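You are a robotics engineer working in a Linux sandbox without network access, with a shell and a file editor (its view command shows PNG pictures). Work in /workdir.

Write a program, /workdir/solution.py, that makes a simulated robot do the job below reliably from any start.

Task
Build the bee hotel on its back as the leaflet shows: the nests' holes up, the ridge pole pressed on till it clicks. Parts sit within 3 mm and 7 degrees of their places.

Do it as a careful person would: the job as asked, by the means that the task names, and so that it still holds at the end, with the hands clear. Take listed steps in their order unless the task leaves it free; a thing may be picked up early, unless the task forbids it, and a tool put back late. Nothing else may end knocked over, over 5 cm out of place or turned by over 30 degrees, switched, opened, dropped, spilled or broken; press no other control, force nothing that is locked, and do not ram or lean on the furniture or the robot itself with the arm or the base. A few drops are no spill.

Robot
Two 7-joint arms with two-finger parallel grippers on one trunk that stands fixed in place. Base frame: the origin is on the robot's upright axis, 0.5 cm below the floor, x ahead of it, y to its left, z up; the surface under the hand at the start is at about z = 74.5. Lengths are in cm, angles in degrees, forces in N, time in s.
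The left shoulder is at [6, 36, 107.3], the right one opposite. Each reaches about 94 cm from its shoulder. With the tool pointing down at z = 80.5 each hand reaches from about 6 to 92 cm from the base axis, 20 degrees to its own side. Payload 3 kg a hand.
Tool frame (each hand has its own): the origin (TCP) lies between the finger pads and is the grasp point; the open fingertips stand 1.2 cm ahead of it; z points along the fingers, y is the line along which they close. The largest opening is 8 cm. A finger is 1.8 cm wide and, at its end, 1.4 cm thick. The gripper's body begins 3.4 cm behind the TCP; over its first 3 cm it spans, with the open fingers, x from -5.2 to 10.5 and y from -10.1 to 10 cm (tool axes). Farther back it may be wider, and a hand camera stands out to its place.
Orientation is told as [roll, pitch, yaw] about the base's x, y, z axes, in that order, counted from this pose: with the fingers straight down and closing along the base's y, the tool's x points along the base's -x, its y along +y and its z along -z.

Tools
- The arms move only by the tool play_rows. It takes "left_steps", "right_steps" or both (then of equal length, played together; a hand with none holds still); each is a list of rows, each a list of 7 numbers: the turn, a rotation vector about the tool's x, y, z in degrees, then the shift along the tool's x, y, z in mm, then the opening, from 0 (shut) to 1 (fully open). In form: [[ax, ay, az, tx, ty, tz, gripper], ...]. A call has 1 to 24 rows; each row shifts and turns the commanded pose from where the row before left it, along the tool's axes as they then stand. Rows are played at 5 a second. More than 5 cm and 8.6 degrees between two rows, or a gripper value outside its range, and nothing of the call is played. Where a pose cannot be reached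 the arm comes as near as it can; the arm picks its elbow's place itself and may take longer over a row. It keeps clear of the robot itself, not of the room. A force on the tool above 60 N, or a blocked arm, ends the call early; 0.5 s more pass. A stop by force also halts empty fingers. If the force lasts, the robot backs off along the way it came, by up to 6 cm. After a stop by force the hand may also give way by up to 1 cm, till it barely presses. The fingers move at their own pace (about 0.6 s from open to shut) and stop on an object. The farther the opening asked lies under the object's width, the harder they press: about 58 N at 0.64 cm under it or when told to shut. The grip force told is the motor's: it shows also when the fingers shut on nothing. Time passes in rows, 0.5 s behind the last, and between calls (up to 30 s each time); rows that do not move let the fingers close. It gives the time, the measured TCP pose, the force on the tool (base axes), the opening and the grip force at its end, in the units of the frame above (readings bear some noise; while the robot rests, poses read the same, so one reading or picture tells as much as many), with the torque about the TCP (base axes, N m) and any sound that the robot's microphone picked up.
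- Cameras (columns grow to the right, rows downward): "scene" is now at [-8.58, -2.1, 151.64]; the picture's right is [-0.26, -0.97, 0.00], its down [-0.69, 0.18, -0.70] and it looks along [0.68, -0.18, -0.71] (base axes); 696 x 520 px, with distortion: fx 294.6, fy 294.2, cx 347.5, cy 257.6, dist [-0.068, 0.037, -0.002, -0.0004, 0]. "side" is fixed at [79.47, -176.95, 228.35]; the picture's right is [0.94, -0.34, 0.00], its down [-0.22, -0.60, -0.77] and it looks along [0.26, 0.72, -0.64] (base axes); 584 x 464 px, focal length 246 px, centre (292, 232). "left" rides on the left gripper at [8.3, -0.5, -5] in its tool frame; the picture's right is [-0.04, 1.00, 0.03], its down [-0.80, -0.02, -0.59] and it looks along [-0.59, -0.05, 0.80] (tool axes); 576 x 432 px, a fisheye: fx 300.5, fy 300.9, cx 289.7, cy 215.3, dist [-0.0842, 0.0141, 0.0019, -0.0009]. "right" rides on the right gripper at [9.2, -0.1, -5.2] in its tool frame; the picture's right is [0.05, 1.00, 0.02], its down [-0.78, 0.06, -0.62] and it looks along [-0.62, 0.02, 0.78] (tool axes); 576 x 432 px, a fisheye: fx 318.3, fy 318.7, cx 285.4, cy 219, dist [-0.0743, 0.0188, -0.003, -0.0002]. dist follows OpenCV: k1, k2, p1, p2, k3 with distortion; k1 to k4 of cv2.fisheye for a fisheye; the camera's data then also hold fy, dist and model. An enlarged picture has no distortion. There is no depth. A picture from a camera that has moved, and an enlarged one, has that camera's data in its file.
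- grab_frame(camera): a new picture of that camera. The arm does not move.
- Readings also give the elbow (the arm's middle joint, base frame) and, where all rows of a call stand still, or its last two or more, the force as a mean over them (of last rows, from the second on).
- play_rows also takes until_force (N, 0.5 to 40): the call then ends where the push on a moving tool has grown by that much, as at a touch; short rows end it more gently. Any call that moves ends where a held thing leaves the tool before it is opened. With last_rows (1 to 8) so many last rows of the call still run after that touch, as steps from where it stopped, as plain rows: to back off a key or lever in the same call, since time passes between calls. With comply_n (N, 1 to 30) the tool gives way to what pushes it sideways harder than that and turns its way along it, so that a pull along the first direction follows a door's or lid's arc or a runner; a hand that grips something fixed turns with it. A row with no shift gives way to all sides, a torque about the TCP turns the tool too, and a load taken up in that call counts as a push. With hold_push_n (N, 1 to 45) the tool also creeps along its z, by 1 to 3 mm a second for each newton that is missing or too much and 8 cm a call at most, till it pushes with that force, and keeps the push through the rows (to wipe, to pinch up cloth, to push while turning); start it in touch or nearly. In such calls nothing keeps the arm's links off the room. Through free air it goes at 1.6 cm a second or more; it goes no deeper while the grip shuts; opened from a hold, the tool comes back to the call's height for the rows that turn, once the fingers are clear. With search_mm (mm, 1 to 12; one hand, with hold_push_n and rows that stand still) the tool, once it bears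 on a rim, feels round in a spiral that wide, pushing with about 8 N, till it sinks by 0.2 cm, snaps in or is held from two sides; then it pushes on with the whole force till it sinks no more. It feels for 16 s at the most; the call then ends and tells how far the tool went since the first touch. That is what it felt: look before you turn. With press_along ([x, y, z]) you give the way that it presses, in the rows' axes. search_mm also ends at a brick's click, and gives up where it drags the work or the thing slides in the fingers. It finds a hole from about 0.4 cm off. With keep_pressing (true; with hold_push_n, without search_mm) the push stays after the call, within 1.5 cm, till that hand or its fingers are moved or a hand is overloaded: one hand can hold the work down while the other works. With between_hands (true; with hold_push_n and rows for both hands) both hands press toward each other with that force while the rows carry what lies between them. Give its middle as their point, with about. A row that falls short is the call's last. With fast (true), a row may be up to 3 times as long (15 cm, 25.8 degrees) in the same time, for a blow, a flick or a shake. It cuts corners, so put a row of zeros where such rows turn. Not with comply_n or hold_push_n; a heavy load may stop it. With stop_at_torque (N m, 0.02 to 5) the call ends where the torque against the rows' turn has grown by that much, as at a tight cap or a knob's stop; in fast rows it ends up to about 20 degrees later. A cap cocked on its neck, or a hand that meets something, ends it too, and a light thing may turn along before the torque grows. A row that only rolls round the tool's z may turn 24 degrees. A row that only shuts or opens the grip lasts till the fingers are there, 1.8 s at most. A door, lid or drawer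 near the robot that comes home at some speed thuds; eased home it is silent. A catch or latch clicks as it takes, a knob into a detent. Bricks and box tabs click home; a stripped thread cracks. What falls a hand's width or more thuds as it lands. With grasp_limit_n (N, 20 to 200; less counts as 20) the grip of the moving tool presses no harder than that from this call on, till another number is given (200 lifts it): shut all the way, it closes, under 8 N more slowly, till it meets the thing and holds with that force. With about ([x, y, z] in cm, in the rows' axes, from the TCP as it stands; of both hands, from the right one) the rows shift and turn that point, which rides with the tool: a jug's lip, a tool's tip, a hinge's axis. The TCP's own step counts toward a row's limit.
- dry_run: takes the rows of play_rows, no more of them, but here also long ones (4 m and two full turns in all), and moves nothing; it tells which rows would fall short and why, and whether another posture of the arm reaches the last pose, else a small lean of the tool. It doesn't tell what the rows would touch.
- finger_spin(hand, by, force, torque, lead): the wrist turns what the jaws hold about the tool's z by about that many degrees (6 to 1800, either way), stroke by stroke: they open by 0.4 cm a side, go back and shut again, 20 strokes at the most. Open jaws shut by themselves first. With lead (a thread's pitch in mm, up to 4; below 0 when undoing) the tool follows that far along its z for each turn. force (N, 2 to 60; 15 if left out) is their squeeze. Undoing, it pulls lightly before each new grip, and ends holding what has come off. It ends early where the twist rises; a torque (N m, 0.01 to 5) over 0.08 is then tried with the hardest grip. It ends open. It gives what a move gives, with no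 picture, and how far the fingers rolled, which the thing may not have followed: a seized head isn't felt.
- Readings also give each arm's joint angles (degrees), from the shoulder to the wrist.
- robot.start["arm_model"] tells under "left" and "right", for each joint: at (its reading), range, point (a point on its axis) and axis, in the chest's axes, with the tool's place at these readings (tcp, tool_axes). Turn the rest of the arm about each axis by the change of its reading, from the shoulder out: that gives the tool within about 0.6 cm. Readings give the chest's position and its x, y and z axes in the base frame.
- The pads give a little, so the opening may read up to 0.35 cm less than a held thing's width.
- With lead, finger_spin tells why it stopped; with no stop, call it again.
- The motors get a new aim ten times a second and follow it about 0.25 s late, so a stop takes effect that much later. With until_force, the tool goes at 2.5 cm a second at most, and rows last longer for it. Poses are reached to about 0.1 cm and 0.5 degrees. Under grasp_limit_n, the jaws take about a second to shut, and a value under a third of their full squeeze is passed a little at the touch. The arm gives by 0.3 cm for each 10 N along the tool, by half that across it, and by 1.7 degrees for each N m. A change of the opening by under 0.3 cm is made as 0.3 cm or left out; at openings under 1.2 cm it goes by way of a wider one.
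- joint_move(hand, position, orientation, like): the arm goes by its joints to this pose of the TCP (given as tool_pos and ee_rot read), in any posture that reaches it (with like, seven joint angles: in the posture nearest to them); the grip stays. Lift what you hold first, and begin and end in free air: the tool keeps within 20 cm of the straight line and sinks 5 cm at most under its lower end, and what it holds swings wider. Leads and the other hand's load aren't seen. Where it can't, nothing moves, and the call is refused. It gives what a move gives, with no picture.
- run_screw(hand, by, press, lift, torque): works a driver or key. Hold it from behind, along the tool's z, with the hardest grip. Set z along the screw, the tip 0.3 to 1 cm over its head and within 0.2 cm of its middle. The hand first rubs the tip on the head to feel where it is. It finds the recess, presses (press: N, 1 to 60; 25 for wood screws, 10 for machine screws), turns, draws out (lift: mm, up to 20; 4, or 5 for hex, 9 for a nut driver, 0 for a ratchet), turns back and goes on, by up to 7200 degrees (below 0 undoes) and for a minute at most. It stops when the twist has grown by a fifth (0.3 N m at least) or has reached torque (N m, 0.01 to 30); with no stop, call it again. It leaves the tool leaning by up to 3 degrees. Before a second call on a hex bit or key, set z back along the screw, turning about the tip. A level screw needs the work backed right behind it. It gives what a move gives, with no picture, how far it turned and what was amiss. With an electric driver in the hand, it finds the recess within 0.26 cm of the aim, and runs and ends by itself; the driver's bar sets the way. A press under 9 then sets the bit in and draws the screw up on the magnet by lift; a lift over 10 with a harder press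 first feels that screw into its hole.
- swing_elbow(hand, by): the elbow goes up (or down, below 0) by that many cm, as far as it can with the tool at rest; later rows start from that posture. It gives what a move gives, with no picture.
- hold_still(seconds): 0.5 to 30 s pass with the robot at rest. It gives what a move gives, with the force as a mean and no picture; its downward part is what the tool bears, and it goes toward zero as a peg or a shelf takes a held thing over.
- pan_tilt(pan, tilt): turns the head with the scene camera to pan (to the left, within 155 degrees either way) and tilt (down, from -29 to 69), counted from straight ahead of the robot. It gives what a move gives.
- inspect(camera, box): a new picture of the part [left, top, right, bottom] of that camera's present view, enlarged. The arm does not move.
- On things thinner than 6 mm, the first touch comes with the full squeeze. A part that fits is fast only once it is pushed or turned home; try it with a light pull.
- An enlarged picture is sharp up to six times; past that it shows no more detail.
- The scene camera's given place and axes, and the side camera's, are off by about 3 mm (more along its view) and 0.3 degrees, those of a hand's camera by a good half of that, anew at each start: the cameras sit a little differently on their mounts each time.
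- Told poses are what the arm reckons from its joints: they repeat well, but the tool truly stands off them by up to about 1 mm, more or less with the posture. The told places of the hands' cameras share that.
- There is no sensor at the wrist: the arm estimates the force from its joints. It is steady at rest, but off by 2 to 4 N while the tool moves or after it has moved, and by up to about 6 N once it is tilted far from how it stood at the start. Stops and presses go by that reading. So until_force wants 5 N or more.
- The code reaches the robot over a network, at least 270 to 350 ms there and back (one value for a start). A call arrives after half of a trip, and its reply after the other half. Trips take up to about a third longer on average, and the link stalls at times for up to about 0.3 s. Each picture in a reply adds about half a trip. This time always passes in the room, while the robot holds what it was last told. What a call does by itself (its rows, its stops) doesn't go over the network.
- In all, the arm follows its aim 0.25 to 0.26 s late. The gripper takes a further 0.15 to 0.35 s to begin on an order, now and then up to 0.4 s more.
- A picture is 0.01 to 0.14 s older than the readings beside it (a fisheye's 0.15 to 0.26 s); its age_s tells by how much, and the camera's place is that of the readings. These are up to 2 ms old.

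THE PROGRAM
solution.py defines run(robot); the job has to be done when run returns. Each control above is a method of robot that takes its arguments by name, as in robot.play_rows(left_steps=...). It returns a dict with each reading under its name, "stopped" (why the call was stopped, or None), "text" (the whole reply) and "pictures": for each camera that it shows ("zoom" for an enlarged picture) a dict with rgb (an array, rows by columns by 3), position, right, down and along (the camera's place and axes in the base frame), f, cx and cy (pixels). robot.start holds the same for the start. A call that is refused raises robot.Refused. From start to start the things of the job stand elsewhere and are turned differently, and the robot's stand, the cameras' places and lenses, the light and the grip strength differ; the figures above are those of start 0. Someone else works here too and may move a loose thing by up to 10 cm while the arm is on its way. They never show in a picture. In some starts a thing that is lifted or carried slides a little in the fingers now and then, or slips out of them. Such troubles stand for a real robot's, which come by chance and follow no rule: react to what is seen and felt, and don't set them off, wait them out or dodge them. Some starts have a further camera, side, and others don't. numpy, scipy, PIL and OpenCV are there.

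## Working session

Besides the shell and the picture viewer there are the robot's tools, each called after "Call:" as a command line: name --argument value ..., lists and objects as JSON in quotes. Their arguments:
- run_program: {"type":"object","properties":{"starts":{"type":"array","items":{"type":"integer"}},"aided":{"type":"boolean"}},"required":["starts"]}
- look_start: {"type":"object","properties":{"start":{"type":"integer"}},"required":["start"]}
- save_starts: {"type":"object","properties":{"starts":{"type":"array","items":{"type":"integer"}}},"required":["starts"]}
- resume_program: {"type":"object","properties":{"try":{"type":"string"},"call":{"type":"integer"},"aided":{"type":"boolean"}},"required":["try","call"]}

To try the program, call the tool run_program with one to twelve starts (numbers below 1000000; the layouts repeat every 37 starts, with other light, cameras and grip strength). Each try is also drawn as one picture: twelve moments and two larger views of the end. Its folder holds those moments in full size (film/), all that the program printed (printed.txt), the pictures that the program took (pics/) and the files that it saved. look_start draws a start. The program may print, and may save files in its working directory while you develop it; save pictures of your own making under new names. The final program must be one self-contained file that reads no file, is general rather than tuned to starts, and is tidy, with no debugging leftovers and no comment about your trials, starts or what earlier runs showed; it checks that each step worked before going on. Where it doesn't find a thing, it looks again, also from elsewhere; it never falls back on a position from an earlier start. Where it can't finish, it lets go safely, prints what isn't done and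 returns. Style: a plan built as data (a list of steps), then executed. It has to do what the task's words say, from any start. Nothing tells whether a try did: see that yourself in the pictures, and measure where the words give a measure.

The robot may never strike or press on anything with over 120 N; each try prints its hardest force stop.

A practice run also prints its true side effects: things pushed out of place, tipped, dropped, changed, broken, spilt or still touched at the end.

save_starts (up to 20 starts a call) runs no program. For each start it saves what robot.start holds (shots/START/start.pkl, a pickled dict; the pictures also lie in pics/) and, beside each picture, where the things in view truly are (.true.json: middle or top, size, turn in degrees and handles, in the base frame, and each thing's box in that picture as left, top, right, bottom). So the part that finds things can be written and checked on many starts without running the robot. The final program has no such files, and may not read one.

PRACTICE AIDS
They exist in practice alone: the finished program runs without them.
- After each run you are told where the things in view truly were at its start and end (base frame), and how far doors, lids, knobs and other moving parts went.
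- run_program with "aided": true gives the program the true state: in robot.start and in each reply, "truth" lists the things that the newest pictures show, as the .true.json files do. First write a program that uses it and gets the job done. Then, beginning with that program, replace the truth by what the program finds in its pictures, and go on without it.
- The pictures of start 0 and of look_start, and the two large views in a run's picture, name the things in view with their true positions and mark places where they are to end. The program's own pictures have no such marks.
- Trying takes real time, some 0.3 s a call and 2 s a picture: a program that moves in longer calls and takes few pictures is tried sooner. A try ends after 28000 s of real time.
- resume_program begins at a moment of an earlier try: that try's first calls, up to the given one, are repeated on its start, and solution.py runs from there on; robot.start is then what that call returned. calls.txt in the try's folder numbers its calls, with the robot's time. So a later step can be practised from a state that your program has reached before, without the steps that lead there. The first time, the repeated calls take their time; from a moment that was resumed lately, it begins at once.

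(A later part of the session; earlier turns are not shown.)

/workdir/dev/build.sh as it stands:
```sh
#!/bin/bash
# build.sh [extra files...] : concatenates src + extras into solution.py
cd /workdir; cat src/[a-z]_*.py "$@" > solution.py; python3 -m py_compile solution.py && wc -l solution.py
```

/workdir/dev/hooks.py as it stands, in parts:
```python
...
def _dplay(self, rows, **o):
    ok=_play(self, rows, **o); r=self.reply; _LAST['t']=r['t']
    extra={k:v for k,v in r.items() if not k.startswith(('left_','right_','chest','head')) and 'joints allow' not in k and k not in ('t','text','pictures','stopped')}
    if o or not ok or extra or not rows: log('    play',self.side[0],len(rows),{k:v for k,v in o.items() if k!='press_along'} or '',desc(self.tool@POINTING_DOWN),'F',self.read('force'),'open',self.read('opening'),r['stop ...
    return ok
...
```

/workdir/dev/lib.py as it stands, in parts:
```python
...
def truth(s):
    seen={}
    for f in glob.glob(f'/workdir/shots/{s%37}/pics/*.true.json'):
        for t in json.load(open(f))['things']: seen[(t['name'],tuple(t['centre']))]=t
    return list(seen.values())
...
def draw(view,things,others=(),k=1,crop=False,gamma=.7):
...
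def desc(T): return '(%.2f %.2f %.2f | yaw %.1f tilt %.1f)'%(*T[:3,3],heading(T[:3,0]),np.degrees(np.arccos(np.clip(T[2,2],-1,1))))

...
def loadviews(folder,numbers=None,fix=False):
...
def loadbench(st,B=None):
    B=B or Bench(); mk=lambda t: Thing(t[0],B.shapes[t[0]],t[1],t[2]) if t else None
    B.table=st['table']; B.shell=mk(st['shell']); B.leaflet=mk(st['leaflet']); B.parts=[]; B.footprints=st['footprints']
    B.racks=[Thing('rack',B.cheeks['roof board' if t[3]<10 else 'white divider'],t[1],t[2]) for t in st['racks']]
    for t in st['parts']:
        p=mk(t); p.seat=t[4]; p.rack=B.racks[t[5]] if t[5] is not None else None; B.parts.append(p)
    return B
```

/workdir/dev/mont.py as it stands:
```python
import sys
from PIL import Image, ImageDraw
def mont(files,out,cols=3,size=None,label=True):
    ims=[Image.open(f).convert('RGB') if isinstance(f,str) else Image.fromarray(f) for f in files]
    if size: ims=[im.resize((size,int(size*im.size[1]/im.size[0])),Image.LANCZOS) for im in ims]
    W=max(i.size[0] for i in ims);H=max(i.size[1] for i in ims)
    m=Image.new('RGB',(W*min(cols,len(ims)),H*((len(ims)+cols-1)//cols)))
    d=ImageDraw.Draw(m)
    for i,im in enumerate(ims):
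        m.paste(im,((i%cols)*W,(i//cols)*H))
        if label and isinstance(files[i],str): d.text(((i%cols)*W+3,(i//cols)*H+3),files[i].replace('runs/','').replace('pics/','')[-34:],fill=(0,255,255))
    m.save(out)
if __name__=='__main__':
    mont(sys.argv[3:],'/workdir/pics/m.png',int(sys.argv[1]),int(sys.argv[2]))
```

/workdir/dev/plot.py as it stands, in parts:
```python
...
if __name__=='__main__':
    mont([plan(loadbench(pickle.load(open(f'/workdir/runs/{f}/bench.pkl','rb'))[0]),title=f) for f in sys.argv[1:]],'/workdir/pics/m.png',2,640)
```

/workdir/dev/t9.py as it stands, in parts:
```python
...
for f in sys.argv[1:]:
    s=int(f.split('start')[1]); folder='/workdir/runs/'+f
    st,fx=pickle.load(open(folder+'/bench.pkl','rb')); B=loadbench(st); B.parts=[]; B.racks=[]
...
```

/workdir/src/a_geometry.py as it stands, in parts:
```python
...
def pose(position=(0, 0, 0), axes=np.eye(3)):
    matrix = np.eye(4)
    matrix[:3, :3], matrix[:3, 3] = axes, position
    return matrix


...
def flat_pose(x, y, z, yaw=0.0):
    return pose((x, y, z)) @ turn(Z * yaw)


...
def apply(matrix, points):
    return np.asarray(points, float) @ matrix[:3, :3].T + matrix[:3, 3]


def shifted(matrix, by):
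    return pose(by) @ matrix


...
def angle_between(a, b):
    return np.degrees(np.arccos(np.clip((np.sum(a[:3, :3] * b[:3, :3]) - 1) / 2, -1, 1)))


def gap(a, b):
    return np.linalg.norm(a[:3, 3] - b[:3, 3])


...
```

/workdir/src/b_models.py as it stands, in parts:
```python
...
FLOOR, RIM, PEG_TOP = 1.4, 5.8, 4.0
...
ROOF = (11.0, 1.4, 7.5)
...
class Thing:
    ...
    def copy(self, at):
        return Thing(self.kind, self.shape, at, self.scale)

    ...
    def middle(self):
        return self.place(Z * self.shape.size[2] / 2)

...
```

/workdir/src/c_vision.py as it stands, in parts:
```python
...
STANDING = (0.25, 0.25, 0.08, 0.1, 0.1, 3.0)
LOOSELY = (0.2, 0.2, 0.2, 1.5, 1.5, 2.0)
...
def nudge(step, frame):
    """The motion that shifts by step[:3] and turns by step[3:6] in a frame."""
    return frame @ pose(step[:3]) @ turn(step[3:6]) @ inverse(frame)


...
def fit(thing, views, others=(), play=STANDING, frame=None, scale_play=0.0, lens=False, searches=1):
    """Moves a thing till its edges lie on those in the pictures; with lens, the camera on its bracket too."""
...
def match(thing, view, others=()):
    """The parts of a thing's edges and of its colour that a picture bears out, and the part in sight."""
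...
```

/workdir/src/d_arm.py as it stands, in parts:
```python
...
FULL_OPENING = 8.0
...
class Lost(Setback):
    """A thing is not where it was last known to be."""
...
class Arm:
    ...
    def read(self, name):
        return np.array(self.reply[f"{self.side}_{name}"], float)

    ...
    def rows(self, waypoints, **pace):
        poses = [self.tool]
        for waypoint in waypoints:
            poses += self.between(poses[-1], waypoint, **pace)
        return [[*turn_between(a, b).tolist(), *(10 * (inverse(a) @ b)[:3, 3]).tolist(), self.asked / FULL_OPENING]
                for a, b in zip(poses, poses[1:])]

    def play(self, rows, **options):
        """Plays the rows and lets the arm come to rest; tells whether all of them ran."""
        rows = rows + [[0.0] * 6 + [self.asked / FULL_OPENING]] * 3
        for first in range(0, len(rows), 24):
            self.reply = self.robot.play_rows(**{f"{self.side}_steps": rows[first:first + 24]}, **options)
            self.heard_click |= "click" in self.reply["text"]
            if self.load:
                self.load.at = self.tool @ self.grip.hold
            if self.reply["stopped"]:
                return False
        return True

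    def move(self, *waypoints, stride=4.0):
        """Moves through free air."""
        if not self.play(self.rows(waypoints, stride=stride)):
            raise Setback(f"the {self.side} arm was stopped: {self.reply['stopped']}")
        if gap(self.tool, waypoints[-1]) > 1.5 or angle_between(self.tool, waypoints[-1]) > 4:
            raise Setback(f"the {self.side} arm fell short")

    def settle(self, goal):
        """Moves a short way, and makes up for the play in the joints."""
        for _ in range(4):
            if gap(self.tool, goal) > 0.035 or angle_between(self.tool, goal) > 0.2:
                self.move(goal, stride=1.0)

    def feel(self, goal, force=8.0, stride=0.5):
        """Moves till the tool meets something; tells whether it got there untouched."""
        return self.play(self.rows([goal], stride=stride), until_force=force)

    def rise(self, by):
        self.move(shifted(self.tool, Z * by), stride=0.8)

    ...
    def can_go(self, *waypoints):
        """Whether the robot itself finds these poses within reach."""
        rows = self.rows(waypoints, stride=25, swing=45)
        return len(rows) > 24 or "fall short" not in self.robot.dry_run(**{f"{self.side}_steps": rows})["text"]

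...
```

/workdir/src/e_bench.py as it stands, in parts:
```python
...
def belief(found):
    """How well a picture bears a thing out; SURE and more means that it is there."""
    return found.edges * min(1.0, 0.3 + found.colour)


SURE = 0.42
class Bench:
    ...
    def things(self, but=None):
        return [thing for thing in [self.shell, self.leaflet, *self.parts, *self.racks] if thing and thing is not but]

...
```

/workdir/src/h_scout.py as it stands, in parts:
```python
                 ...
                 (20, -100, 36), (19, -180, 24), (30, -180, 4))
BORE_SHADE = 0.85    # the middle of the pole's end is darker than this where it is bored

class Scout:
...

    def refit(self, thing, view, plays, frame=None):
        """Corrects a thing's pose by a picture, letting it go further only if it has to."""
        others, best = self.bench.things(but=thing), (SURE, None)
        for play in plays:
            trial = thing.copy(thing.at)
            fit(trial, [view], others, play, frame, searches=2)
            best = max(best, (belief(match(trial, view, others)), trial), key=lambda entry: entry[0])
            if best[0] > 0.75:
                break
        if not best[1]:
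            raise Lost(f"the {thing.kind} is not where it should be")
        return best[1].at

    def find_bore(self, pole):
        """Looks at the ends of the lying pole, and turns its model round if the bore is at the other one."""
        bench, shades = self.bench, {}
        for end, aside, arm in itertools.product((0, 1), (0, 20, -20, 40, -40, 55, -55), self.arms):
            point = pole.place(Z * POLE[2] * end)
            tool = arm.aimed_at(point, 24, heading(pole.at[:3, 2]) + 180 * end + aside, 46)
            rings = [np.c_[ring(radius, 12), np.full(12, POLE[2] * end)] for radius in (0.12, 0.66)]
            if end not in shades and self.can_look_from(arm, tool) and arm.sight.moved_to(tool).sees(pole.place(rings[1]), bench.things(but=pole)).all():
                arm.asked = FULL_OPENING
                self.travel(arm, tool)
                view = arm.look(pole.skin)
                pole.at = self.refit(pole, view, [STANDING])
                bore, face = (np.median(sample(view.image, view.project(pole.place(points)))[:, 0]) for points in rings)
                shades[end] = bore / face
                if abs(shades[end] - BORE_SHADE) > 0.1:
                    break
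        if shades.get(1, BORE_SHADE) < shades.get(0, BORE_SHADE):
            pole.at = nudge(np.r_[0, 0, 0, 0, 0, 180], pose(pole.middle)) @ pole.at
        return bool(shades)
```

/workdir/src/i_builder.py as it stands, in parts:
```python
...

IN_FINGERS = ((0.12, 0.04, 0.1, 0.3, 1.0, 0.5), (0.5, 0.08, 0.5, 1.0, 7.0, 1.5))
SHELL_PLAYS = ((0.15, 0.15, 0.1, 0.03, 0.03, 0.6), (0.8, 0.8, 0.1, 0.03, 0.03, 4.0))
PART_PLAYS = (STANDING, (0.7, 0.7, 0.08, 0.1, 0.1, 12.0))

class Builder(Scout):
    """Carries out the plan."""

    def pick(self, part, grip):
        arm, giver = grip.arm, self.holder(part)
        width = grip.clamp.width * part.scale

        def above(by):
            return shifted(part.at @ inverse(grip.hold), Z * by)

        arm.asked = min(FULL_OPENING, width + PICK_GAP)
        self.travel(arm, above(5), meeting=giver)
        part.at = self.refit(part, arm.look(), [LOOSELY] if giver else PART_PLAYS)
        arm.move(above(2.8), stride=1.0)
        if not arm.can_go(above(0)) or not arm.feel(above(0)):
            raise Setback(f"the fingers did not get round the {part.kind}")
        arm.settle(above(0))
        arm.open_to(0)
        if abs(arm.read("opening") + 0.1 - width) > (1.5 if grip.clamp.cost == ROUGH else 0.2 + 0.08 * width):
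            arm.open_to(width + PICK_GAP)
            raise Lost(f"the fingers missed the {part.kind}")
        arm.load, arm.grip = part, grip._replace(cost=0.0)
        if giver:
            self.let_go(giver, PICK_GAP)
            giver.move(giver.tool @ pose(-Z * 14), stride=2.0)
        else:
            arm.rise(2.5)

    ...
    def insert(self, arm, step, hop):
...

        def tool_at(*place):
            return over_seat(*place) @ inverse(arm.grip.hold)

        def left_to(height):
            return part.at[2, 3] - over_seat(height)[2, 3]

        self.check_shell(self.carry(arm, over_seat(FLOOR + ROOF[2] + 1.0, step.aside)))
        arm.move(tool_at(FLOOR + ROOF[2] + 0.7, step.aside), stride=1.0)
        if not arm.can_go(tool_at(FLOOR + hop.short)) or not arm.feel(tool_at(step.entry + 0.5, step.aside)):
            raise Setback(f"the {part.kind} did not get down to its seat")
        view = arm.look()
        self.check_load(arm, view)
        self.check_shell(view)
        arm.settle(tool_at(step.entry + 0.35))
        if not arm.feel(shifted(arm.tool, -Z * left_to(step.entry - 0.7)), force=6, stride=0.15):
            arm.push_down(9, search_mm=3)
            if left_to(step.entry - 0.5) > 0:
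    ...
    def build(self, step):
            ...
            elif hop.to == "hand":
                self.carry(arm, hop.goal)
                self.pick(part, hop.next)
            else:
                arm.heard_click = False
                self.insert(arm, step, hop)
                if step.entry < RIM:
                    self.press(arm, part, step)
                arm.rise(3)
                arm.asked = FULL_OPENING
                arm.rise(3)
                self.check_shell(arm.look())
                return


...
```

```bash
cd /workdir && cut -c1-200 runs/011_start76/log.txt | sed -n '1,50p;120,200p'
```

```text
[  77|  92] gauge left (69.91 2.10 73.35|yaw 173.2 tilt 0.0) 0.9948 [ 0.04 -0.05 -0.16] [-0.1 -0.  -0. ]
[ 105|  92] survey done; missing {}
[ 152| 166] gauge right (69.88 2.06 73.39|yaw 173.1 tilt 0.1) 0.996 [ 0.02 -0.06 -0.06] [0.1 0.1 0.2]
[ 152| 166] STEP [0] white divider
[ 152| 166]   hop [64.22 20.48 76.34] ('seat', 'left', 'cost 0.0 short 0.00', 'pitch 0', '(0.00 2.40 1.40|yaw 0.0 tilt 0.0)')
[ 161| 182]   refit white divider v32 [-0.1   0.05  0.03] [ 0.   0.  -0.2] [0.9  0.41 1.  ]
[ 164| 187]     play l 6 {'until_force': 8.0} (64.15 20.57 77.95|yaw -92.3 tilt 0.0) F [ 0.7 -1.8  2.1] open 2.03  
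[ 168| 194]     settled [0.04 0.09 0.04] [-0.  -0.   0.3]
[ 169| 195]     play l 0  (64.21 20.56 77.83|yaw -92.8 tilt 0.1) F [ 0.3 -1.4  1. ] open 0.52  
[ 178| 202]   refit white divider v33 [-0.01 -0.03  0.03] [-0.  -0.2  0.1] [0.78 0.92 0.66]
[ 178| 202]   refit shell v33 [ 0.03  0.04 -0.08] [-0.  0.  0.] [0.8  0.86 0.93]
[ 184| 208]     play l 7 {'until_force': 8.0} (69.65 -0.30 83.31|yaw -6.8 tilt 0.4) F [-0.1 -0.1  0.2] open 0.52  
[ 185| 208]   refit white divider v34 [-0. -0. -0.] [ 0.  -0.1  0. ] [0.76 0.9  0.66]
[ 185| 208]   refit shell v34 [ 0.01  0.03 -0.08] [-0.   0.   0.1] [0.85 0.88 0.86]
[ 192| 215]     settled [-0.01 -0.02 -0.04] [-0.1 -0.1  0.2]
[ 195| 218]     play l 8 {'until_force': 6} (69.63 -0.25 82.00|yaw -6.8 tilt 0.3) F [ 0.3  0.  -0.5] open 0.52  
[ 199| 222]     play l 15 {'until_force': 12} (69.63 -0.25 78.43|yaw -6.8 tilt 0.1) F [ 0.4 -0.4  1.6] open 0.52  
[ 199| 222]   let go at (-0.03 2.42 1.40|yaw -0.2 tilt 0.3) F [ 0.4 -0.4  1.6]
[ 202| 224]     play l 0  (69.63 -0.28 78.32|yaw -6.8 tilt 0.1) F [ 0.8 -0.8 -1. ] open 1.42  
[ 205| 229]   refit shell v35 [ 0.04 -0.05 -0.09] [ 0.  0. -0.] [0.84 0.94 0.92]
[ 205| 229] STEP [1] white divider
[ 206| 229]   hop [60.2  20.59 76.34] ('seat', 'left', 'cost 0.0 short 0.00', 'pitch 0', '(0.00 -2.40 1.40|yaw 0.0 tilt 0.0)')
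[ 210| 234]   refit white divider v36 [-0.07  0.09  0.02] [ 0.   0.  -0.4] [0.95 0.6  1.  ]
[ 213| 240]     play l 6 {'until_force': 8.0} (60.06 20.66 77.81|yaw -92.5 tilt 0.1) F [1.4 0.6 0.2] open 1.97  
[ 217| 246]     settled [-0.02 -0.    0.01] [ 0.  -0.3 -0.2]
[ 219| 248]     play l 0  (60.13 20.67 77.85|yaw -92.3 tilt 0.3) F [0.6 0.4 0.5] open 0.52  
[ 227| 255]   refit white divider v37 [ 0.07 -0.04  0.08] [ 0.1 -1.7  0.2] [0.8  0.78 0.65]
[ 227| 255]   refit shell v37 [ 0.01  0.01 -0.07] [ 0.  0. -0.] [0.78 0.94 0.89]
[ 232| 260]     play l 7 {'until_force': 8.0} (70.29 4.51 83.37|yaw -6.7 tilt 1.7) F [ 1.  -1.6  0.4] open 0.52  
[ 234| 260]   refit white divider v38 [ 0.   -0.01 -0.02] [0.1 0.1 0. ] [0.81 0.86 0.65]
[ 234| 260]   refit shell v38 [ 0.01 -0.   -0.06] [0. 0. 0.] [0.81 0.95 0.84]
[ 240| 268]     settled [ 0.08 -0.08 -0.03] [0.  0.1 0.1]
[ 243| 271]     play l 8 {'until_force': 6} (70.27 4.41 82.22|yaw -6.6 tilt 1.7) F [ 0.  -1.8  2.1] open 0.52  
[ 249| 275]     play l 16 {'until_force': 12} (70.34 4.42 78.62|yaw -6.6 tilt 1.1) F [-1.5  1.1  5.3] open 0.52  
[ 249| 275]   let go at (-0.04 -2.32 1.54|yaw -0.1 tilt 0.5) F [-1.5  1.1  5.3]
[ 251| 278]     play l 0  (70.32 4.42 78.61|yaw -6.6 tilt 1.1) F [ 0.3 -0.3  1.3] open 1.42  
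[ 256| 282]   refit shell v39 [ 0.09 -0.02 -0.06] [-0.   0.  -0.1] [0.82 0.94 0.88]
[ 256| 282] STEP [2] green divider
[ 256| 282]   hop [68.16 20.25 76.34] ('seat', 'left', 'cost 0.0 short 0.00', 'pitch 0', '(2.40 0.00 1.40|yaw -90.0 tilt 0.0)')
[ 260| 288]   refit green divider v40 [-0.05  0.06 -0.02] [ 0.  -0.  -0.3] [0.95 0.99 1.  ]
[ 263| 293]     play l 6 {'until_force': 8.0} (68.13 20.37 77.81|yaw -92.6 tilt 0.1) F [-0.8 -0.8  0. ] open 1.94  
[ 267| 300]     settled [0.02 0.02 0.01] [-0.3  0.2 -0.3]
[ 268| 302]     play l 0  (68.12 20.33 77.81|yaw -92.3 tilt 0.4) F [ 0.5 -1.3  0.2] open 0.55  
[ 276| 307]   refit green divider v41 [ 0.03 -0.02  0.06] [ 0.1 -1.   0.1] [0.84 0.46 0.64]
[ 276| 307]   refit shell v41 [-0.06 -0.01 -0.07] [0. 0. 0.] [0.82 0.86 0.79]
[ 281| 313]     play l 7 {'until_force': 8.0} (67.69 2.27 83.31|yaw -96.4 tilt 1.0) F [ 1.  -0.2  0.9] open 0.55  
[ 283| 313]   refit green divider v42 [-0.22  0.05  0.41] [-0.3  5.4 -0.7] [0.84 0.79 0.81]
[ 283| 313]   refit shell v42 [ 0.    0.01 -0.07] [ 0.  0. -0.] [0.82 0.94 0.65]
[ 286| 317]     settled [ 0.01 -0.02 -0.02] [-0.  -0.1 -0.1]
[ 289| 320]     play l 8 {'until_force': 6} (67.60 2.60 82.56|yaw -97.3 tilt 4.5) F [ 0.7 -0.8  0.7] open 0.55  
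[ 509| 554]     play r 11 {'until_force': 12} (69.31 -2.47 81.31|yaw 67.9 tilt 33.4) F [-1.2 -3.6 -1.5] open 3.89  
[ 509| 554]   let go at (0.14 4.73 2.48|yaw -119.9 tilt 0.5) F [-1.2 -3.6 -1.5]
[ 510| 556]     play r 0  (69.31 -2.47 81.31|yaw 67.9 tilt 33.4) F [-1.1 -3.7 -1.2] open 4.78  
[ 514| 560]   refit shell v59 [ 0.02 -0.01 -0.03] [-0.   0.  -0.1] [0.84 0.97 0.44]
[ 514| 560] STEP [7] cane bundle
[ 514| 560]   hop [ 50.25 -26.18  76.54] ('seat', 'left', 'cost 0.5 short 0.35', 'pitch -0', '(-4.80 0.00 1.40|yaw 0.0 tilt 0.0)')
[ 524| 574] !! refit Lost the cane bundle is not where it should be
```

```bash
cd /workdir && cut -c1-170 runs/011_start76/log.txt | sed -n '51,119p' | grep -v "play . 0\|until_force': 8"; cd dev; cat > show.py <<'E'
from lib import *
# show.py RUN n n n ... : views with the model as known at the NEXT view (or own state with 'o')
folder='/workdir/runs/'+sys.argv[1]; ims=[]
for a in sys.argv[2:]:
    n=int(a.rstrip('r')); vs,arms=loadviews(folder,[n],fix=True); v=vs[-1]; B=loadbench(v.d['state'])
    ims.append(draw(v,[] if a.endswith('r') else [t for t in B.things() if t.kind not in('rack','leaflet')],B.racks)); cv2.putText(ims[-1],a,(5,25),0,.8,(255,255,0),2)
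mont(ims,'/workdir/pics/m.png',3 if len(ims)>4 else 2,500 if len(ims)>4 else 640)
E
python3 show.py 011_start76 34r 41r 42r 49 53 60
```

```text
[ 293| 323]     play l 16 {'until_force': 12} (67.60 2.53 80.75|yaw -97.2 tilt 3.8) F [ 0.9 -1.4  0.1] open 0.55 stopped in row 11 (left hand): the force on the tool chan
[ 302| 330]     play l 5 {'hold_push_n': 15, 'search_mm': 2} (67.55 2.45 78.42|yaw -97.1 tilt 1.0) F [1.  0.3 1.7] open 0.55 stopped in row 8 (left hand): it sank and bea
[ 302| 330]   let go at (2.44 -0.13 0.95|yaw -89.7 tilt 3.4) F [1.  0.3 1.7]
[ 308| 336]   refit shell v43 [-0.07  0.02 -0.07] [ 0.  -0.  -0.3] [0.8  0.9  0.73]
[ 308| 336] STEP [3] green divider
[ 308| 336]   hop [56.23 20.74 76.33] ('seat', 'right', 'cost 0.0 short 0.00', 'pitch 0', '(-2.40 0.00 1.40|yaw -90.0 tilt 0.0)')
[ 317| 350]   refit green divider v44 [-0.03 -0.01 -0.01] [-0.  -0.  -0.1] [0.94 0.9  1.  ]
[ 326| 362]     settled [0.02 0.   0.03] [ 0.1  0.  -0.1]
[ 337| 370]   refit green divider v45 [-0.02 -0.04  0.16] [0.3 1.3 0.2] [0.78 0.69 0.64]
[ 337| 370]   refit shell v45 [ 0.06 -0.01 -0.02] [-0. -0.  0.] [0.69 0.82 0.74]
[ 344| 376]   refit green divider v46 [0.   0.01 0.01] [-0.   0.1 -0. ] [0.82 0.83 0.62]
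[ 345| 376]   refit shell v46 [ 0.01  0.02 -0.03] [-0.  -0.  -0.1] [0.83 0.84 0.58]
[ 352| 383]     settled [ 0.01 -0.01 -0.  ] [ 0.4  0.1 -0.1]
[ 355| 386]     play r 8 {'until_force': 6} (72.33 1.72 82.40|yaw 83.0 tilt 1.4) F [-3.1 -1.7  2.5] open 0.55  
[ 362| 390]     play r 16 {'until_force': 12} (72.36 1.74 78.54|yaw 83.0 tilt 1.1) F [-4.  -1.9  4.6] open 0.55  
[ 362| 390]   let go at (-2.44 0.04 1.32|yaw -90.0 tilt 0.5) F [-4.  -1.9  4.6]
[ 369| 397]   refit shell v47 [ 0.03  0.11 -0.02] [-0.   0.   0.2] [0.81 0.79 0.63]
[ 369| 397] STEP [4] nest block
[ 369| 397]   hop [ 52.5  -35.34  76.55] ('seat', 'right', 'cost 0.5 short 0.35', 'pitch 0', '(0.00 0.00 1.40|yaw 180.0 tilt 0.0)')
[ 373| 402]   refit nest block v48 [-0.16  0.02  0.04] [ 0.  -0.   0.3] [0.79 0.99 1.  ]
[ 380| 414]     settled [ 0.    0.03 -0.02] [ 0.2 -0.1 -0.1]
[ 390| 423]   refit nest block v49 [-0.07 -0.01  0.06] [-0.   0.2  0.1] [0.91 0.97 0.98]
[ 390| 423]   refit shell v49 [-0.01 -0.06 -0.  ] [-0.  -0.   0.1] [0.71 0.75 0.67]
[ 396| 428]   refit nest block v50 [ 0.   -0.02  0.02] [-0.   0.3  0.1] [0.89 0.99 0.98]
[ 396| 428]   refit shell v50 [ 0.04  0.05 -0.01] [-0.   0.  -0.1] [0.79 0.76 0.57]
[ 403| 436]     settled [ 0.02 -0.06 -0.01] [-0.  -0.1 -0.2]
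[ 406| 439]     play r 8 {'until_force': 6} (70.04 2.10 84.35|yaw 83.5 tilt 0.5) F [-1.2  1.1  1.6] open 3.92  
[ 410| 443]     play r 14 {'until_force': 12} (70.09 2.13 80.97|yaw 83.5 tilt 0.5) F [-0.2  0.9  1.3] open 3.92  
[ 410| 443]   let go at (-0.06 -0.04 1.73|yaw -179.8 tilt 0.1) F [-0.2  0.9  1.3]
[ 415| 449]   refit shell v51 [-0.05 -0.04 -0.02] [-0.   0.   0.1] [0.76 0.75 0.72]
[ 415| 449] STEP [5] cane bundle
[ 415| 449]   hop [ 73.3  -16.38  76.53] ('seat', 'right', 'cost 0.5 short 0.35', 'pitch 0', '(4.80 0.00 1.40|yaw 0.0 tilt 0.0)')
[ 419| 455]   refit cane bundle v52 [-0.16  0.11 -0.01] [-0.   0.  -1.1] [0.8  0.85 1.  ]
[ 425| 467]     settled [ 0.09  0.03 -0.05] [ 0.1 -0.   0. ]
[ 439| 479]   refit cane bundle v53 [-0.04 -0.03 -0.  ] [-0.3  0.3  0.1] [0.94 0.9  0.98]
[ 439| 479]   refit shell v53 [0.02 0.02 0.  ] [ 0.  -0.   0.1] [0.7  0.67 0.68]
[ 446| 485]   refit cane bundle v54 [-0.   -0.01  0.03] [-0.2  0.1  0.1] [0.93 0.89 0.97]
[ 446| 485]   refit shell v54 [ 0.02  0.01 -0.03] [-0. -0. -0.] [0.7  0.63 0.59]
[ 453| 492]     settled [-0.06  0.01  0.02] [0.1 0.4 0.2]
[ 456| 495]     play r 7 {'until_force': 6} (65.28 2.68 84.29|yaw 158.2 tilt 0.5) F [-2.1  1.5  1.4] open 3.8  
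[ 460| 499]     play r 14 {'until_force': 12} (65.28 2.72 80.89|yaw 158.2 tilt 0.5) F [-0.2  0.2 -1.1] open 3.8  
[ 460| 499]   let go at (4.79 -0.03 1.72|yaw -0.2 tilt 0.4) F [-0.2  0.2 -1.1]
[ 465| 505]   refit shell v55 [-0.04 -0.01 -0.04] [-0. -0.  0.] [0.71 0.65 0.61]
[ 465| 505] STEP [6] cane bundle
[ 466| 505]   hop [ 89.27 -19.83  76.53] ('seat', 'right', 'cost 3.8 short 1.05', 'pitch -33', '(0.00 4.80 1.40|yaw -120.0 tilt 0.0)')
[ 472| 514]   refit cane bundle v56 [-0.16  0.13 -0.04] [-0.   0.   0.7] [0.91 0.92 1.  ]
[ 479| 526]     settled [-0.04  0.   -0.02] [-0.1  0.1  0. ]
[ 488| 535]   refit cane bundle v57 [ 0.06 -0.03  0.02] [ 0.1  0.2 -0.1] [0.86 0.86 0.97]
[ 488| 535]   refit shell v57 [-0.02  0.02 -0.04] [-0.   0.  -0.1] [0.86 0.9  0.44]
[ 495| 540]   refit cane bundle v58 [0.02 0.01 0.01] [-0.  0.  0.] [0.87 0.94 0.99]
[ 495| 540]   refit shell v58 [-0.01  0.01 -0.01] [-0.   0.   0.1] [0.75 0.93 0.4 ]
[ 502| 548]     settled [ 0.04  0.08 -0.04] [-0.4 -0.3  0.2]
[ 505| 551]     play r 8 {'until_force': 6} (69.38 -2.52 83.91|yaw 67.9 tilt 33.4) F [-1.4  0.4  0.1] open 3.89  
```

View /workdir/pics/m.png

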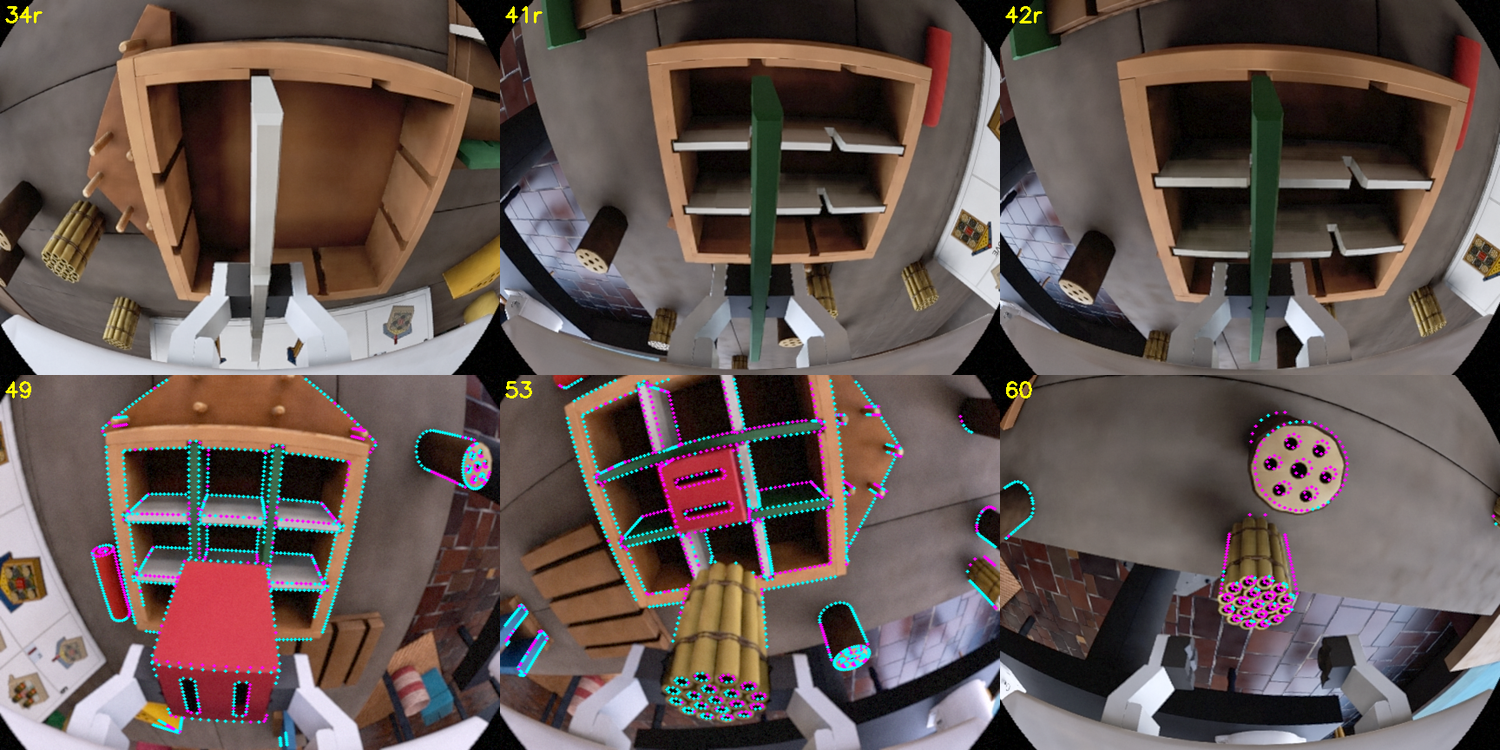

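```bash
cd /workdir/dev; python3 - <<'E'
from lib import *
vs,arms=loadviews('/workdir/runs/011_start76',[60],fix=True); v=vs[-1]; B=loadbench(v.d['state'])
p=min(B.parts,key=lambda p:np.linalg.norm(p.middle[:2]-(50,-26))); print(desc(p.at)); ims=[]
for play in PART_PLAYS:
    q=p.copy(p.at); fit(q,[v],B.things(but=p),play,searches=2); print(desc(q.at),match(q,v,B.things(but=p))); ims.append(draw(v,[q],B.things(but=p),k=4,crop=True))
for yaw in (24,54):
    q=p.copy(flat_pose(50.0,-26.0,B.table,yaw)); fit(q,[v],B.things(but=p),searches=0);print(desc(q.at),match(q,v,B.things(but=p)));ims.append(draw(v,[q],B.things(but=p),k=4,crop=True))
mont(ims,'/workdir/pics/m.png',4,380)
E
```

```text
(50.25 -26.18 73.35 | yaw 24.5 tilt 0.0)
(50.35 -25.76 73.33 | yaw 24.0 tilt 0.0) Match(edges=np.float64(0.32105263157894737), colour=np.float64(0.7568807339449541), share=np.float64(1.0))
(50.36 -25.75 73.34 | yaw 23.6 tilt 0.0) Match(edges=np.float64(0.32105263157894737), colour=np.float64(0.7522935779816514), share=np.float64(1.0))
(50.04 -26.03 73.32 | yaw 24.1 tilt 0.0) Match(edges=np.float64(0.9052631578947369), colour=np.float64(0.8623853211009175), share=np.float64(1.0))
(50.04 -26.03 73.33 | yaw 54.0 tilt 0.0) Match(edges=np.float64(0.6947368421052632), colour=np.float64(0.8814432989690721), share=np.float64(1.0))
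```

View /workdir/pics/m.png

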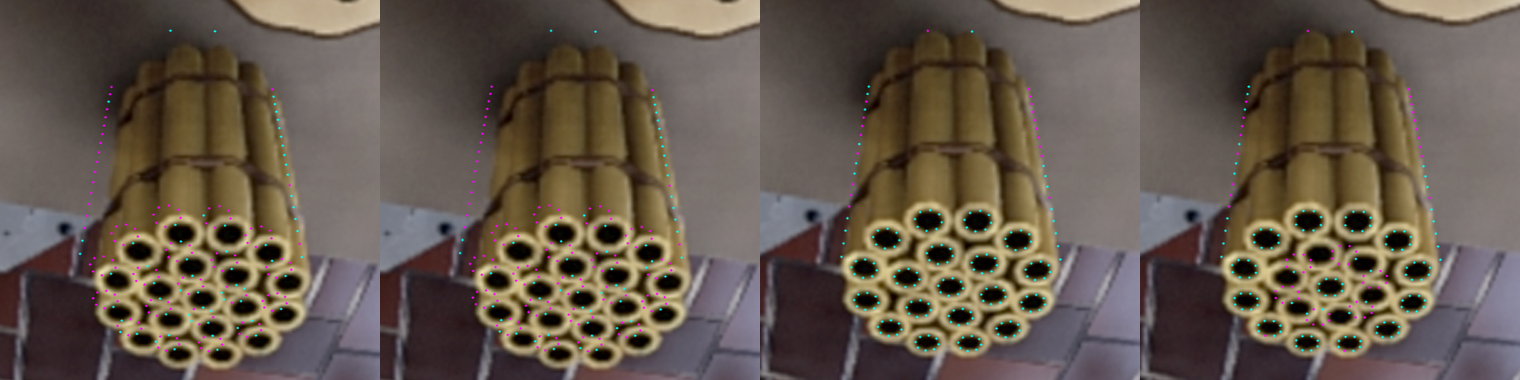

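```bash
cd /workdir && python3 - <<'E'
p='src/h_scout.py'; s=open(p).read()
a=s.index("    def refit("); b=s.index("    def find_bore(")
s=s[:a]+'''    def refit(self, thing, view, plays, frame=None):
        """A thing's pose as a picture shows it: within the narrow play, unless the wide one fits clearly better."""
        others, (narrow, wide) = self.bench.things(but=thing), plays
        frame = pose(thing.middle) if frame is None else frame
        guesses = [(narrow, np.zeros(6)), (wide, np.zeros(6)), *((wide, np.multiply(wide, dice)) for dice in SCATTER)]
        best = (SURE - 0.08, None)
        for play, step in guesses:
            trial = thing.copy(nudge(step, frame) @ thing.at)
            fit(trial, [view], others, play, frame, searches=2)
            found = match(trial, view, others)
            if found.edges > best[0] + 0.08 and belief(found) > SURE:
                best = found.edges, trial.at
            if best[0] > 0.62:
                break
        if best[1] is None:
            raise Lost(f"the {thing.kind} is not where it should be")
        return best[1]

'''+s[b:]
s=s.replace("self.refit(pole, view, [STANDING])","self.refit(pole, view, ON_TABLE)")
s=s.replace('''BORE_SHADE = 0.85''','''# How far a pose is likely to be off, and how far it may be.
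ON_TABLE = (STANDING, (0.5, 0.5, 0.08, 0.1, 0.1, 12.0))
IN_FINGERS = ((0.12, 0.04, 0.08, 0.3, 0.5, 0.5), (0.5, 0.08, 0.5, 1.0, 7.0, 1.5))
IN_OTHER_HAND = (LOOSELY, (0.4, 0.4, 0.4, 3.0, 3.0, 3.0))
SHELL_PLAYS = ((0.15, 0.15, 0.1, 0.03, 0.03, 0.6), (0.8, 0.8, 0.1, 0.03, 0.03, 4.0))
SCATTER = np.random.default_rng(1).normal(0, 0.55, (14, 6))
BORE_SHADE = 0.85''')
open(p,'w').write(s)
p='src/i_builder.py'; s=open(p).read()
a=s.index("IN_FINGERS = "); b=s.index("class Builder")
s=s[:a]+"\n"+s[b:]
s=s.replace("[LOOSELY] if giver else PART_PLAYS","IN_OTHER_HAND if giver else ON_TABLE")
s=s.replace('''        arm.move(above(2.8), stride=1.0)
        if not arm.can_go(above(0)) or not arm.feel(above(0)):''','''        if not arm.can_go(above(0)) or not arm.feel(above(3.5), above(0)):''')
s=s.replace("arm.settle(above(0))","arm.settle(above(0), within=0.12)")
s=s.replace('''        arm.move(tool_at(FLOOR + ROOF[2] + 0.7, step.aside), stride=1.0)
        if not arm.can_go(tool_at(FLOOR + hop.short)) or not arm.feel(tool_at(step.entry + 0.5, step.aside)):''','''        way = [tool_at(height, step.aside) for height in (FLOOR + ROOF[2] + 0.5, step.entry + 0.5)]
        if not arm.can_go(tool_at(FLOOR + hop.short)) or not arm.feel(*way):''')
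s=s.replace('''                arm.rise(3)
                arm.asked = FULL_OPENING
                arm.rise(3)
''','''                arm.rise(5)
''')
open(p,'w').write(s)
p='src/d_arm.py'; s=open(p).read()
s=s.replace('''    def settle(self, goal):''','''    def settle(self, goal, within=0.07):''')
s=s.replace('''        for _ in range(4):
            if gap(self.tool, goal) > 0.035 or angle_between(self.tool, goal) > 0.2:''','''        for _ in range(3):
            if gap(self.tool, goal) > within or angle_between(self.tool, goal) > 6 * within:''')
s=s.replace("def feel(self, goal, force=8.0, stride=0.5):","def feel(self, *waypoints, force=8.0, stride=0.5):").replace("self.rows([goal], stride=stride), until_force","self.rows(waypoints, stride=stride), until_force")
s=s.replace("[self.asked / FULL_OPENING]] * 3","[self.asked / FULL_OPENING]] * 2").replace("shifted(self.tool, Z * by), stride=0.8","shifted(self.tool, Z * by), stride=1.0")
open(p,'w').write(s)
p='dev/hooks.py'; s=open(p).read()
s=s.replace("r['stopped'] or '',","(r['stopped'] or '').split(': ',1)[-1],")
open(p,'w').write(s)
E
echo 'PLAN=PLAN[13:]' > dev/x_tail.py; dev/build.sh dev/hooks.py dev/x_tail.py; cd dev; python3 - <<'E'
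from lib import *
for s in range(37):
    T=truth(s); sh=[t for t in T if 'shell' in t['name']][0]; k=sh['size'][1]/23.22; at=flat_pose(*sh['centre'],sh['yaw'])@pose((0,-3.5*k,0))
    r=lambda p,sg: np.linalg.norm(apply(at,p)[:2]-(6,36*sg))
    print(s,'%.0f/%.0f/%.0f'%(r((0,0,0),1),max(r((5.8,10.5,0),1),r((-5.8,10.5,0),1)),r((0,13.7,0),-1)),end='  ')
E
```

```text
1494 solution.py
0 89/88/49  1 80/92/81  2 72/82/67  3 83/94/74  4 61/73/84  5 67/78/81  6 72/84/91  7 76/88/76  8 72/84/80  9 84/95/75  10 84/85/74  11 84/95/82  12 79/89/73  13 73/85/81  14 69/81/72  15 77/88/79  16 64/75/87  17 69/81/87  18 76/88/93  19 78/90/72  20 76/87/82  21 88/100/74  22 73/85/81  23 79/91/84  24 72/83/81  25 68/80/87  26 81/92/84  27 88/99/76  28 84/95/68  29 68/79/95  30 71/83/56  31 72/83/87  32 68/80/71  33 72/84/83  34 81/77/58  35 92/92/70  36 74/85/79  
```

```bash
cd /workdir && dev/build.sh dev/hooks.py dev/x_tail.py; tail -2 solution.py; ls runs | tail -4
```

```text
1494 solution.py
    _wrap(Builder,'let_go',before=lambda s,arm,c: log('  let go at',desc(inverse(s.bench.shell.at)@arm.load.at),'F',arm.read('force')))
PLAN=PLAN[13:]
010_start75
010_start76
010_start77
011_start76
```

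Call:
run_program --starts '[88,106,78]'

```text
start 88: the program crashed; ended at 175 s after 71 calls; force stops 0; side effects: none; picture: runs/012_start88/film.png
truly, at the start (base frame, cm): bee hotel shell middle [68.6, 1.5, 77.5], turned -158.0 degrees; slotted divider middle [49.4, 16.4, 77.6], turned 112.0 degrees; slotted divider middle [53.0, 17.9, 77.6], turned 112.0 degrees; slotted divider middle [56.6, 19.4, 77.6], turned 112.0 degrees; slotted divider middle [60.2, 20.8, 77.6], turned 112.0 degrees; drilled log middle [59.9, -31.3, 77.8], turned 39.0 degrees; cane bundle middle [46.7, 4.5, 77.8], turned 119.0 degrees; drilled log middle [63.5, -24.2, 77.8], turned 160.0 degrees; cane bundle middle [92.9, -35.9, 77.8], turned -72.0 degrees; slotted nest block middle [86.0, -19.4, 77.8], turned -43.0 degrees; cane bundle middle [74.3, -46.3, 77.8], turned -108.0 degrees; drilled log middle [65.8, -39.5, 77.8], turned -71.0 degrees; cane bundle middle [51.2, -4.1, 77.8], turned 158.0 degrees; drilled log middle [76.2, -18.2, 77.8], turned -33.0 degrees; gable block middle [68.7, 36.5, 76.8], turned -55.0 degrees; roof board middle [49.0, 35.1, 79.1], turned 48.0 degrees
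truly, at the end (base frame, cm): bee hotel shell middle [68.6, 1.5, 77.5], turned -158.0 degrees; slotted divider middle [49.4, 16.4, 77.6], turned 112.0 degrees; slotted divider middle [53.0, 17.9, 77.6], turned 112.0 degrees; slotted divider middle [56.6, 19.4, 77.6], turned 112.0 degrees; slotted divider middle [60.2, 20.8, 77.6], turned 112.0 degrees; drilled log middle [59.9, -31.3, 77.8], turned 39.0 degrees; cane bundle middle [46.7, 4.5, 77.8], turned 119.0 degrees; drilled log middle [63.5, -24.2, 77.8], turned 160.0 degrees; cane bundle middle [92.9, -35.9, 77.8], turned -72.0 degrees; slotted nest block middle [86.0, -19.4, 77.8], turned -43.0 degrees; cane bundle middle [74.3, -46.3, 77.8], turned -108.0 degrees; drilled log middle [65.8, -39.5, 77.8], turned -71.0 degrees; cane bundle middle [51.2, -4.1, 77.8], turned 158.0 degrees; drilled log middle [76.2, -18.2, 77.8], turned -33.0 degrees; gable block middle [68.7, 36.5, 76.8], turned -55.0 degrees; roof board middle [49.0, 35.1, 79.1], turned 48.0 degrees
Traceback (most recent call last):
  File "solution.py", line 1435, in run
    builder.build(step)
    ~~~~~~~~~~~~~^^^^^^
  File "solution.py", line 1473, in g
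    try: r=f(self,*a,**k)
           ~^^^^^^^^^^^^^
  File "solution.py", line 1412, in build
    self.pick(part, hop.grip)
    ~~~~~~~~~^^^^^^^^^^^^^^^^
  File "solution.py", line 1300, in pick
    arm.settle(above(0), within=0.12)
    ~~~~~~~~~~^^^^^^^^^^^^^^^^^^^^^^^
  File "solution.py", line 1477, in g
    if after: after(self,r,*a,**k)
              ~~~~~^^^^^^^^^^^^^^^
TypeError: <lambda>() got an unexpected keyword argument 'within'

start 106: the program crashed; ended at 164 s after 71 calls; force stops 0; side effects: none; picture: runs/012_start106/film.png
truly, at the start (base frame, cm): bee hotel shell middle [61.9, -7.1, 76.3], turned -104.0 degrees; slotted divider middle [60.2, 35.0, 76.4], turned 160.0 degrees; slotted divider middle [61.5, 38.6, 76.4], turned -20.0 degrees; slotted divider middle [62.8, 42.1, 76.4], turned 160.0 degrees; slotted divider middle [59.0, 31.4, 76.4], turned -20.0 degrees; drilled log middle [74.3, -32.8, 76.6], turned -47.0 degrees; cane bundle middle [67.0, -24.5, 76.6], turned 30.0 degrees; drilled log middle [78.3, -24.3, 76.6], turned -156.0 degrees; cane bundle middle [82.4, -2.0, 76.6], turned 27.0 degrees; slotted nest block middle [56.3, -27.3, 76.6], turned 92.0 degrees; cane bundle middle [47.3, -39.1, 76.6], turned 164.0 degrees; drilled log middle [55.6, -35.5, 76.6], turned 41.0 degrees; cane bundle middle [50.5, -48.9, 76.6], turned 98.0 degrees; drilled log middle [62.3, -31.8, 76.6], turned 102.0 degrees; gable block middle [78.6, 30.7, 75.7], turned -57.0 degrees; roof board middle [62.3, 16.7, 77.9], turned 147.0 degrees
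truly, at the end (base frame, cm): bee hotel shell middle [61.9, -7.1, 76.3], turned -104.0 degrees; slotted divider middle [60.2, 35.0, 76.4], turned 160.0 degrees; slotted divider middle [61.5, 38.6, 76.4], turned -20.0 degrees; slotted divider middle [62.8, 42.1, 76.4], turned 160.0 degrees; slotted divider middle [59.0, 31.4, 76.4], turned -20.0 degrees; drilled log middle [74.3, -32.8, 76.6], turned -47.0 degrees; cane bundle middle [67.0, -24.5, 76.6], turned 30.0 degrees; drilled log middle [78.3, -24.3, 76.6], turned -156.0 degrees; cane bundle middle [82.4, -2.0, 76.6], turned 27.0 degrees; slotted nest block middle [56.3, -27.3, 76.6], turned 92.0 degrees; cane bundle middle [47.3, -39.1, 76.6], turned 164.0 degrees; drilled log middle [55.6, -35.5, 76.6], turned 41.0 degrees; cane bundle middle [50.5, -48.9, 76.6], turned 98.0 degrees; drilled log middle [62.3, -31.8, 76.6], turned 102.0 degrees; gable block middle [78.6, 30.7, 75.7], turned -57.0 degrees; roof board middle [62.3, 16.7, 77.9], turned 147.0 degrees
Traceback (most recent call last):
  File "solution.py", line 1435, in run
    builder.build(step)
    ~~~~~~~~~~~~~^^^^^^
  File "solution.py", line 1473, in g
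    try: r=f(self,*a,**k)
           ~^^^^^^^^^^^^^
  File "solution.py", line 1412, in build
    self.pick(part, hop.grip)
    ~~~~~~~~~^^^^^^^^^^^^^^^^
  File "solution.py", line 1300, in pick
    arm.settle(above(0), within=0.12)
    ~~~~~~~~~~^^^^^^^^^^^^^^^^^^^^^^^
  File "solution.py", line 1477, in g
    if after: after(self,r,*a,**k)
              ~~~~~^^^^^^^^^^^^^^^
TypeError: <lambda>() got an unexpected keyword argument 'within'

start 78: the program crashed; ended at 185 s after 73 calls; force stops 0; side effects: none; picture: runs/012_start78/film.png
truly, at the start (base frame, cm): bee hotel shell middle [64.5, 10.6, 77.7], turned -84.0 degrees; slotted divider middle [51.7, 28.6, 77.8], turned 114.0 degrees; slotted divider middle [55.3, 30.2, 77.8], turned 114.0 degrees; slotted divider middle [59.5, 30.5, 77.8], turned 114.0 degrees; slotted divider middle [62.6, 33.4, 77.8], turned 114.0 degrees; drilled log middle [64.3, -25.3, 78.0], turned 108.0 degrees; cane bundle middle [60.8, -5.3, 78.0], turned -173.0 degrees; drilled log middle [55.9, -31.6, 78.0], turned -44.0 degrees; cane bundle middle [82.1, -8.4, 78.0], turned 66.0 degrees; slotted nest block middle [74.8, -24.0, 78.0], turned 113.0 degrees; cane bundle middle [47.8, 0.6, 78.0], turned 52.0 degrees; drilled log middle [72.1, -17.4, 78.0], turned 134.0 degrees; cane bundle middle [51.6, -16.0, 78.0], turned -139.0 degrees; drilled log middle [79.3, 6.8, 78.0], turned -118.0 degrees; gable block middle [74.7, 36.7, 77.0], turned -78.0 degrees; roof board middle [45.0, 42.1, 79.3], turned 104.0 degrees
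truly, at the end (base frame, cm): bee hotel shell middle [64.5, 10.6, 77.7], turned -84.0 degrees; slotted divider middle [51.7, 28.6, 77.8], turned 114.0 degrees; slotted divider middle [55.3, 30.2, 77.8], turned 114.0 degrees; slotted divider middle [59.5, 30.5, 77.8], turned 114.0 degrees; slotted divider middle [62.6, 33.4, 77.8], turned 114.0 degrees; drilled log middle [64.3, -25.3, 78.0], turned 108.0 degrees; cane bundle middle [60.8, -5.3, 78.0], turned -173.0 degrees; drilled log middle [55.9, -31.6, 78.0], turned -44.0 degrees; cane bundle middle [82.1, -8.4, 78.0], turned 66.0 degrees; slotted nest block middle [74.8, -24.0, 78.0], turned 113.0 degrees; cane bundle middle [47.8, 0.6, 78.0], turned 52.0 degrees; drilled log middle [72.1, -17.4, 78.0], turned 134.0 degrees; cane bundle middle [51.6, -16.0, 78.0], turned -139.0 degrees; drilled log middle [79.3, 6.8, 78.0], turned -118.0 degrees; gable block middle [74.7, 36.7, 77.0], turned -78.0 degrees; roof board middle [45.0, 42.1, 79.3], turned 104.0 degrees
Traceback (most recent call last):
  File "solution.py", line 1435, in run
    builder.build(step)
    ~~~~~~~~~~~~~^^^^^^
  File "solution.py", line 1473, in g
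    try: r=f(self,*a,**k)
           ~^^^^^^^^^^^^^
  File "solution.py", line 1412, in build
    self.pick(part, hop.grip)
    ~~~~~~~~~^^^^^^^^^^^^^^^^
  File "solution.py", line 1300, in pick
    arm.settle(above(0), within=0.12)
    ~~~~~~~~~~^^^^^^^^^^^^^^^^^^^^^^^
  File "solution.py", line 1477, in g
    if after: after(self,r,*a,**k)
              ~~~~~^^^^^^^^^^^^^^^
TypeError: <lambda>() got an unexpected keyword argument 'within'
```

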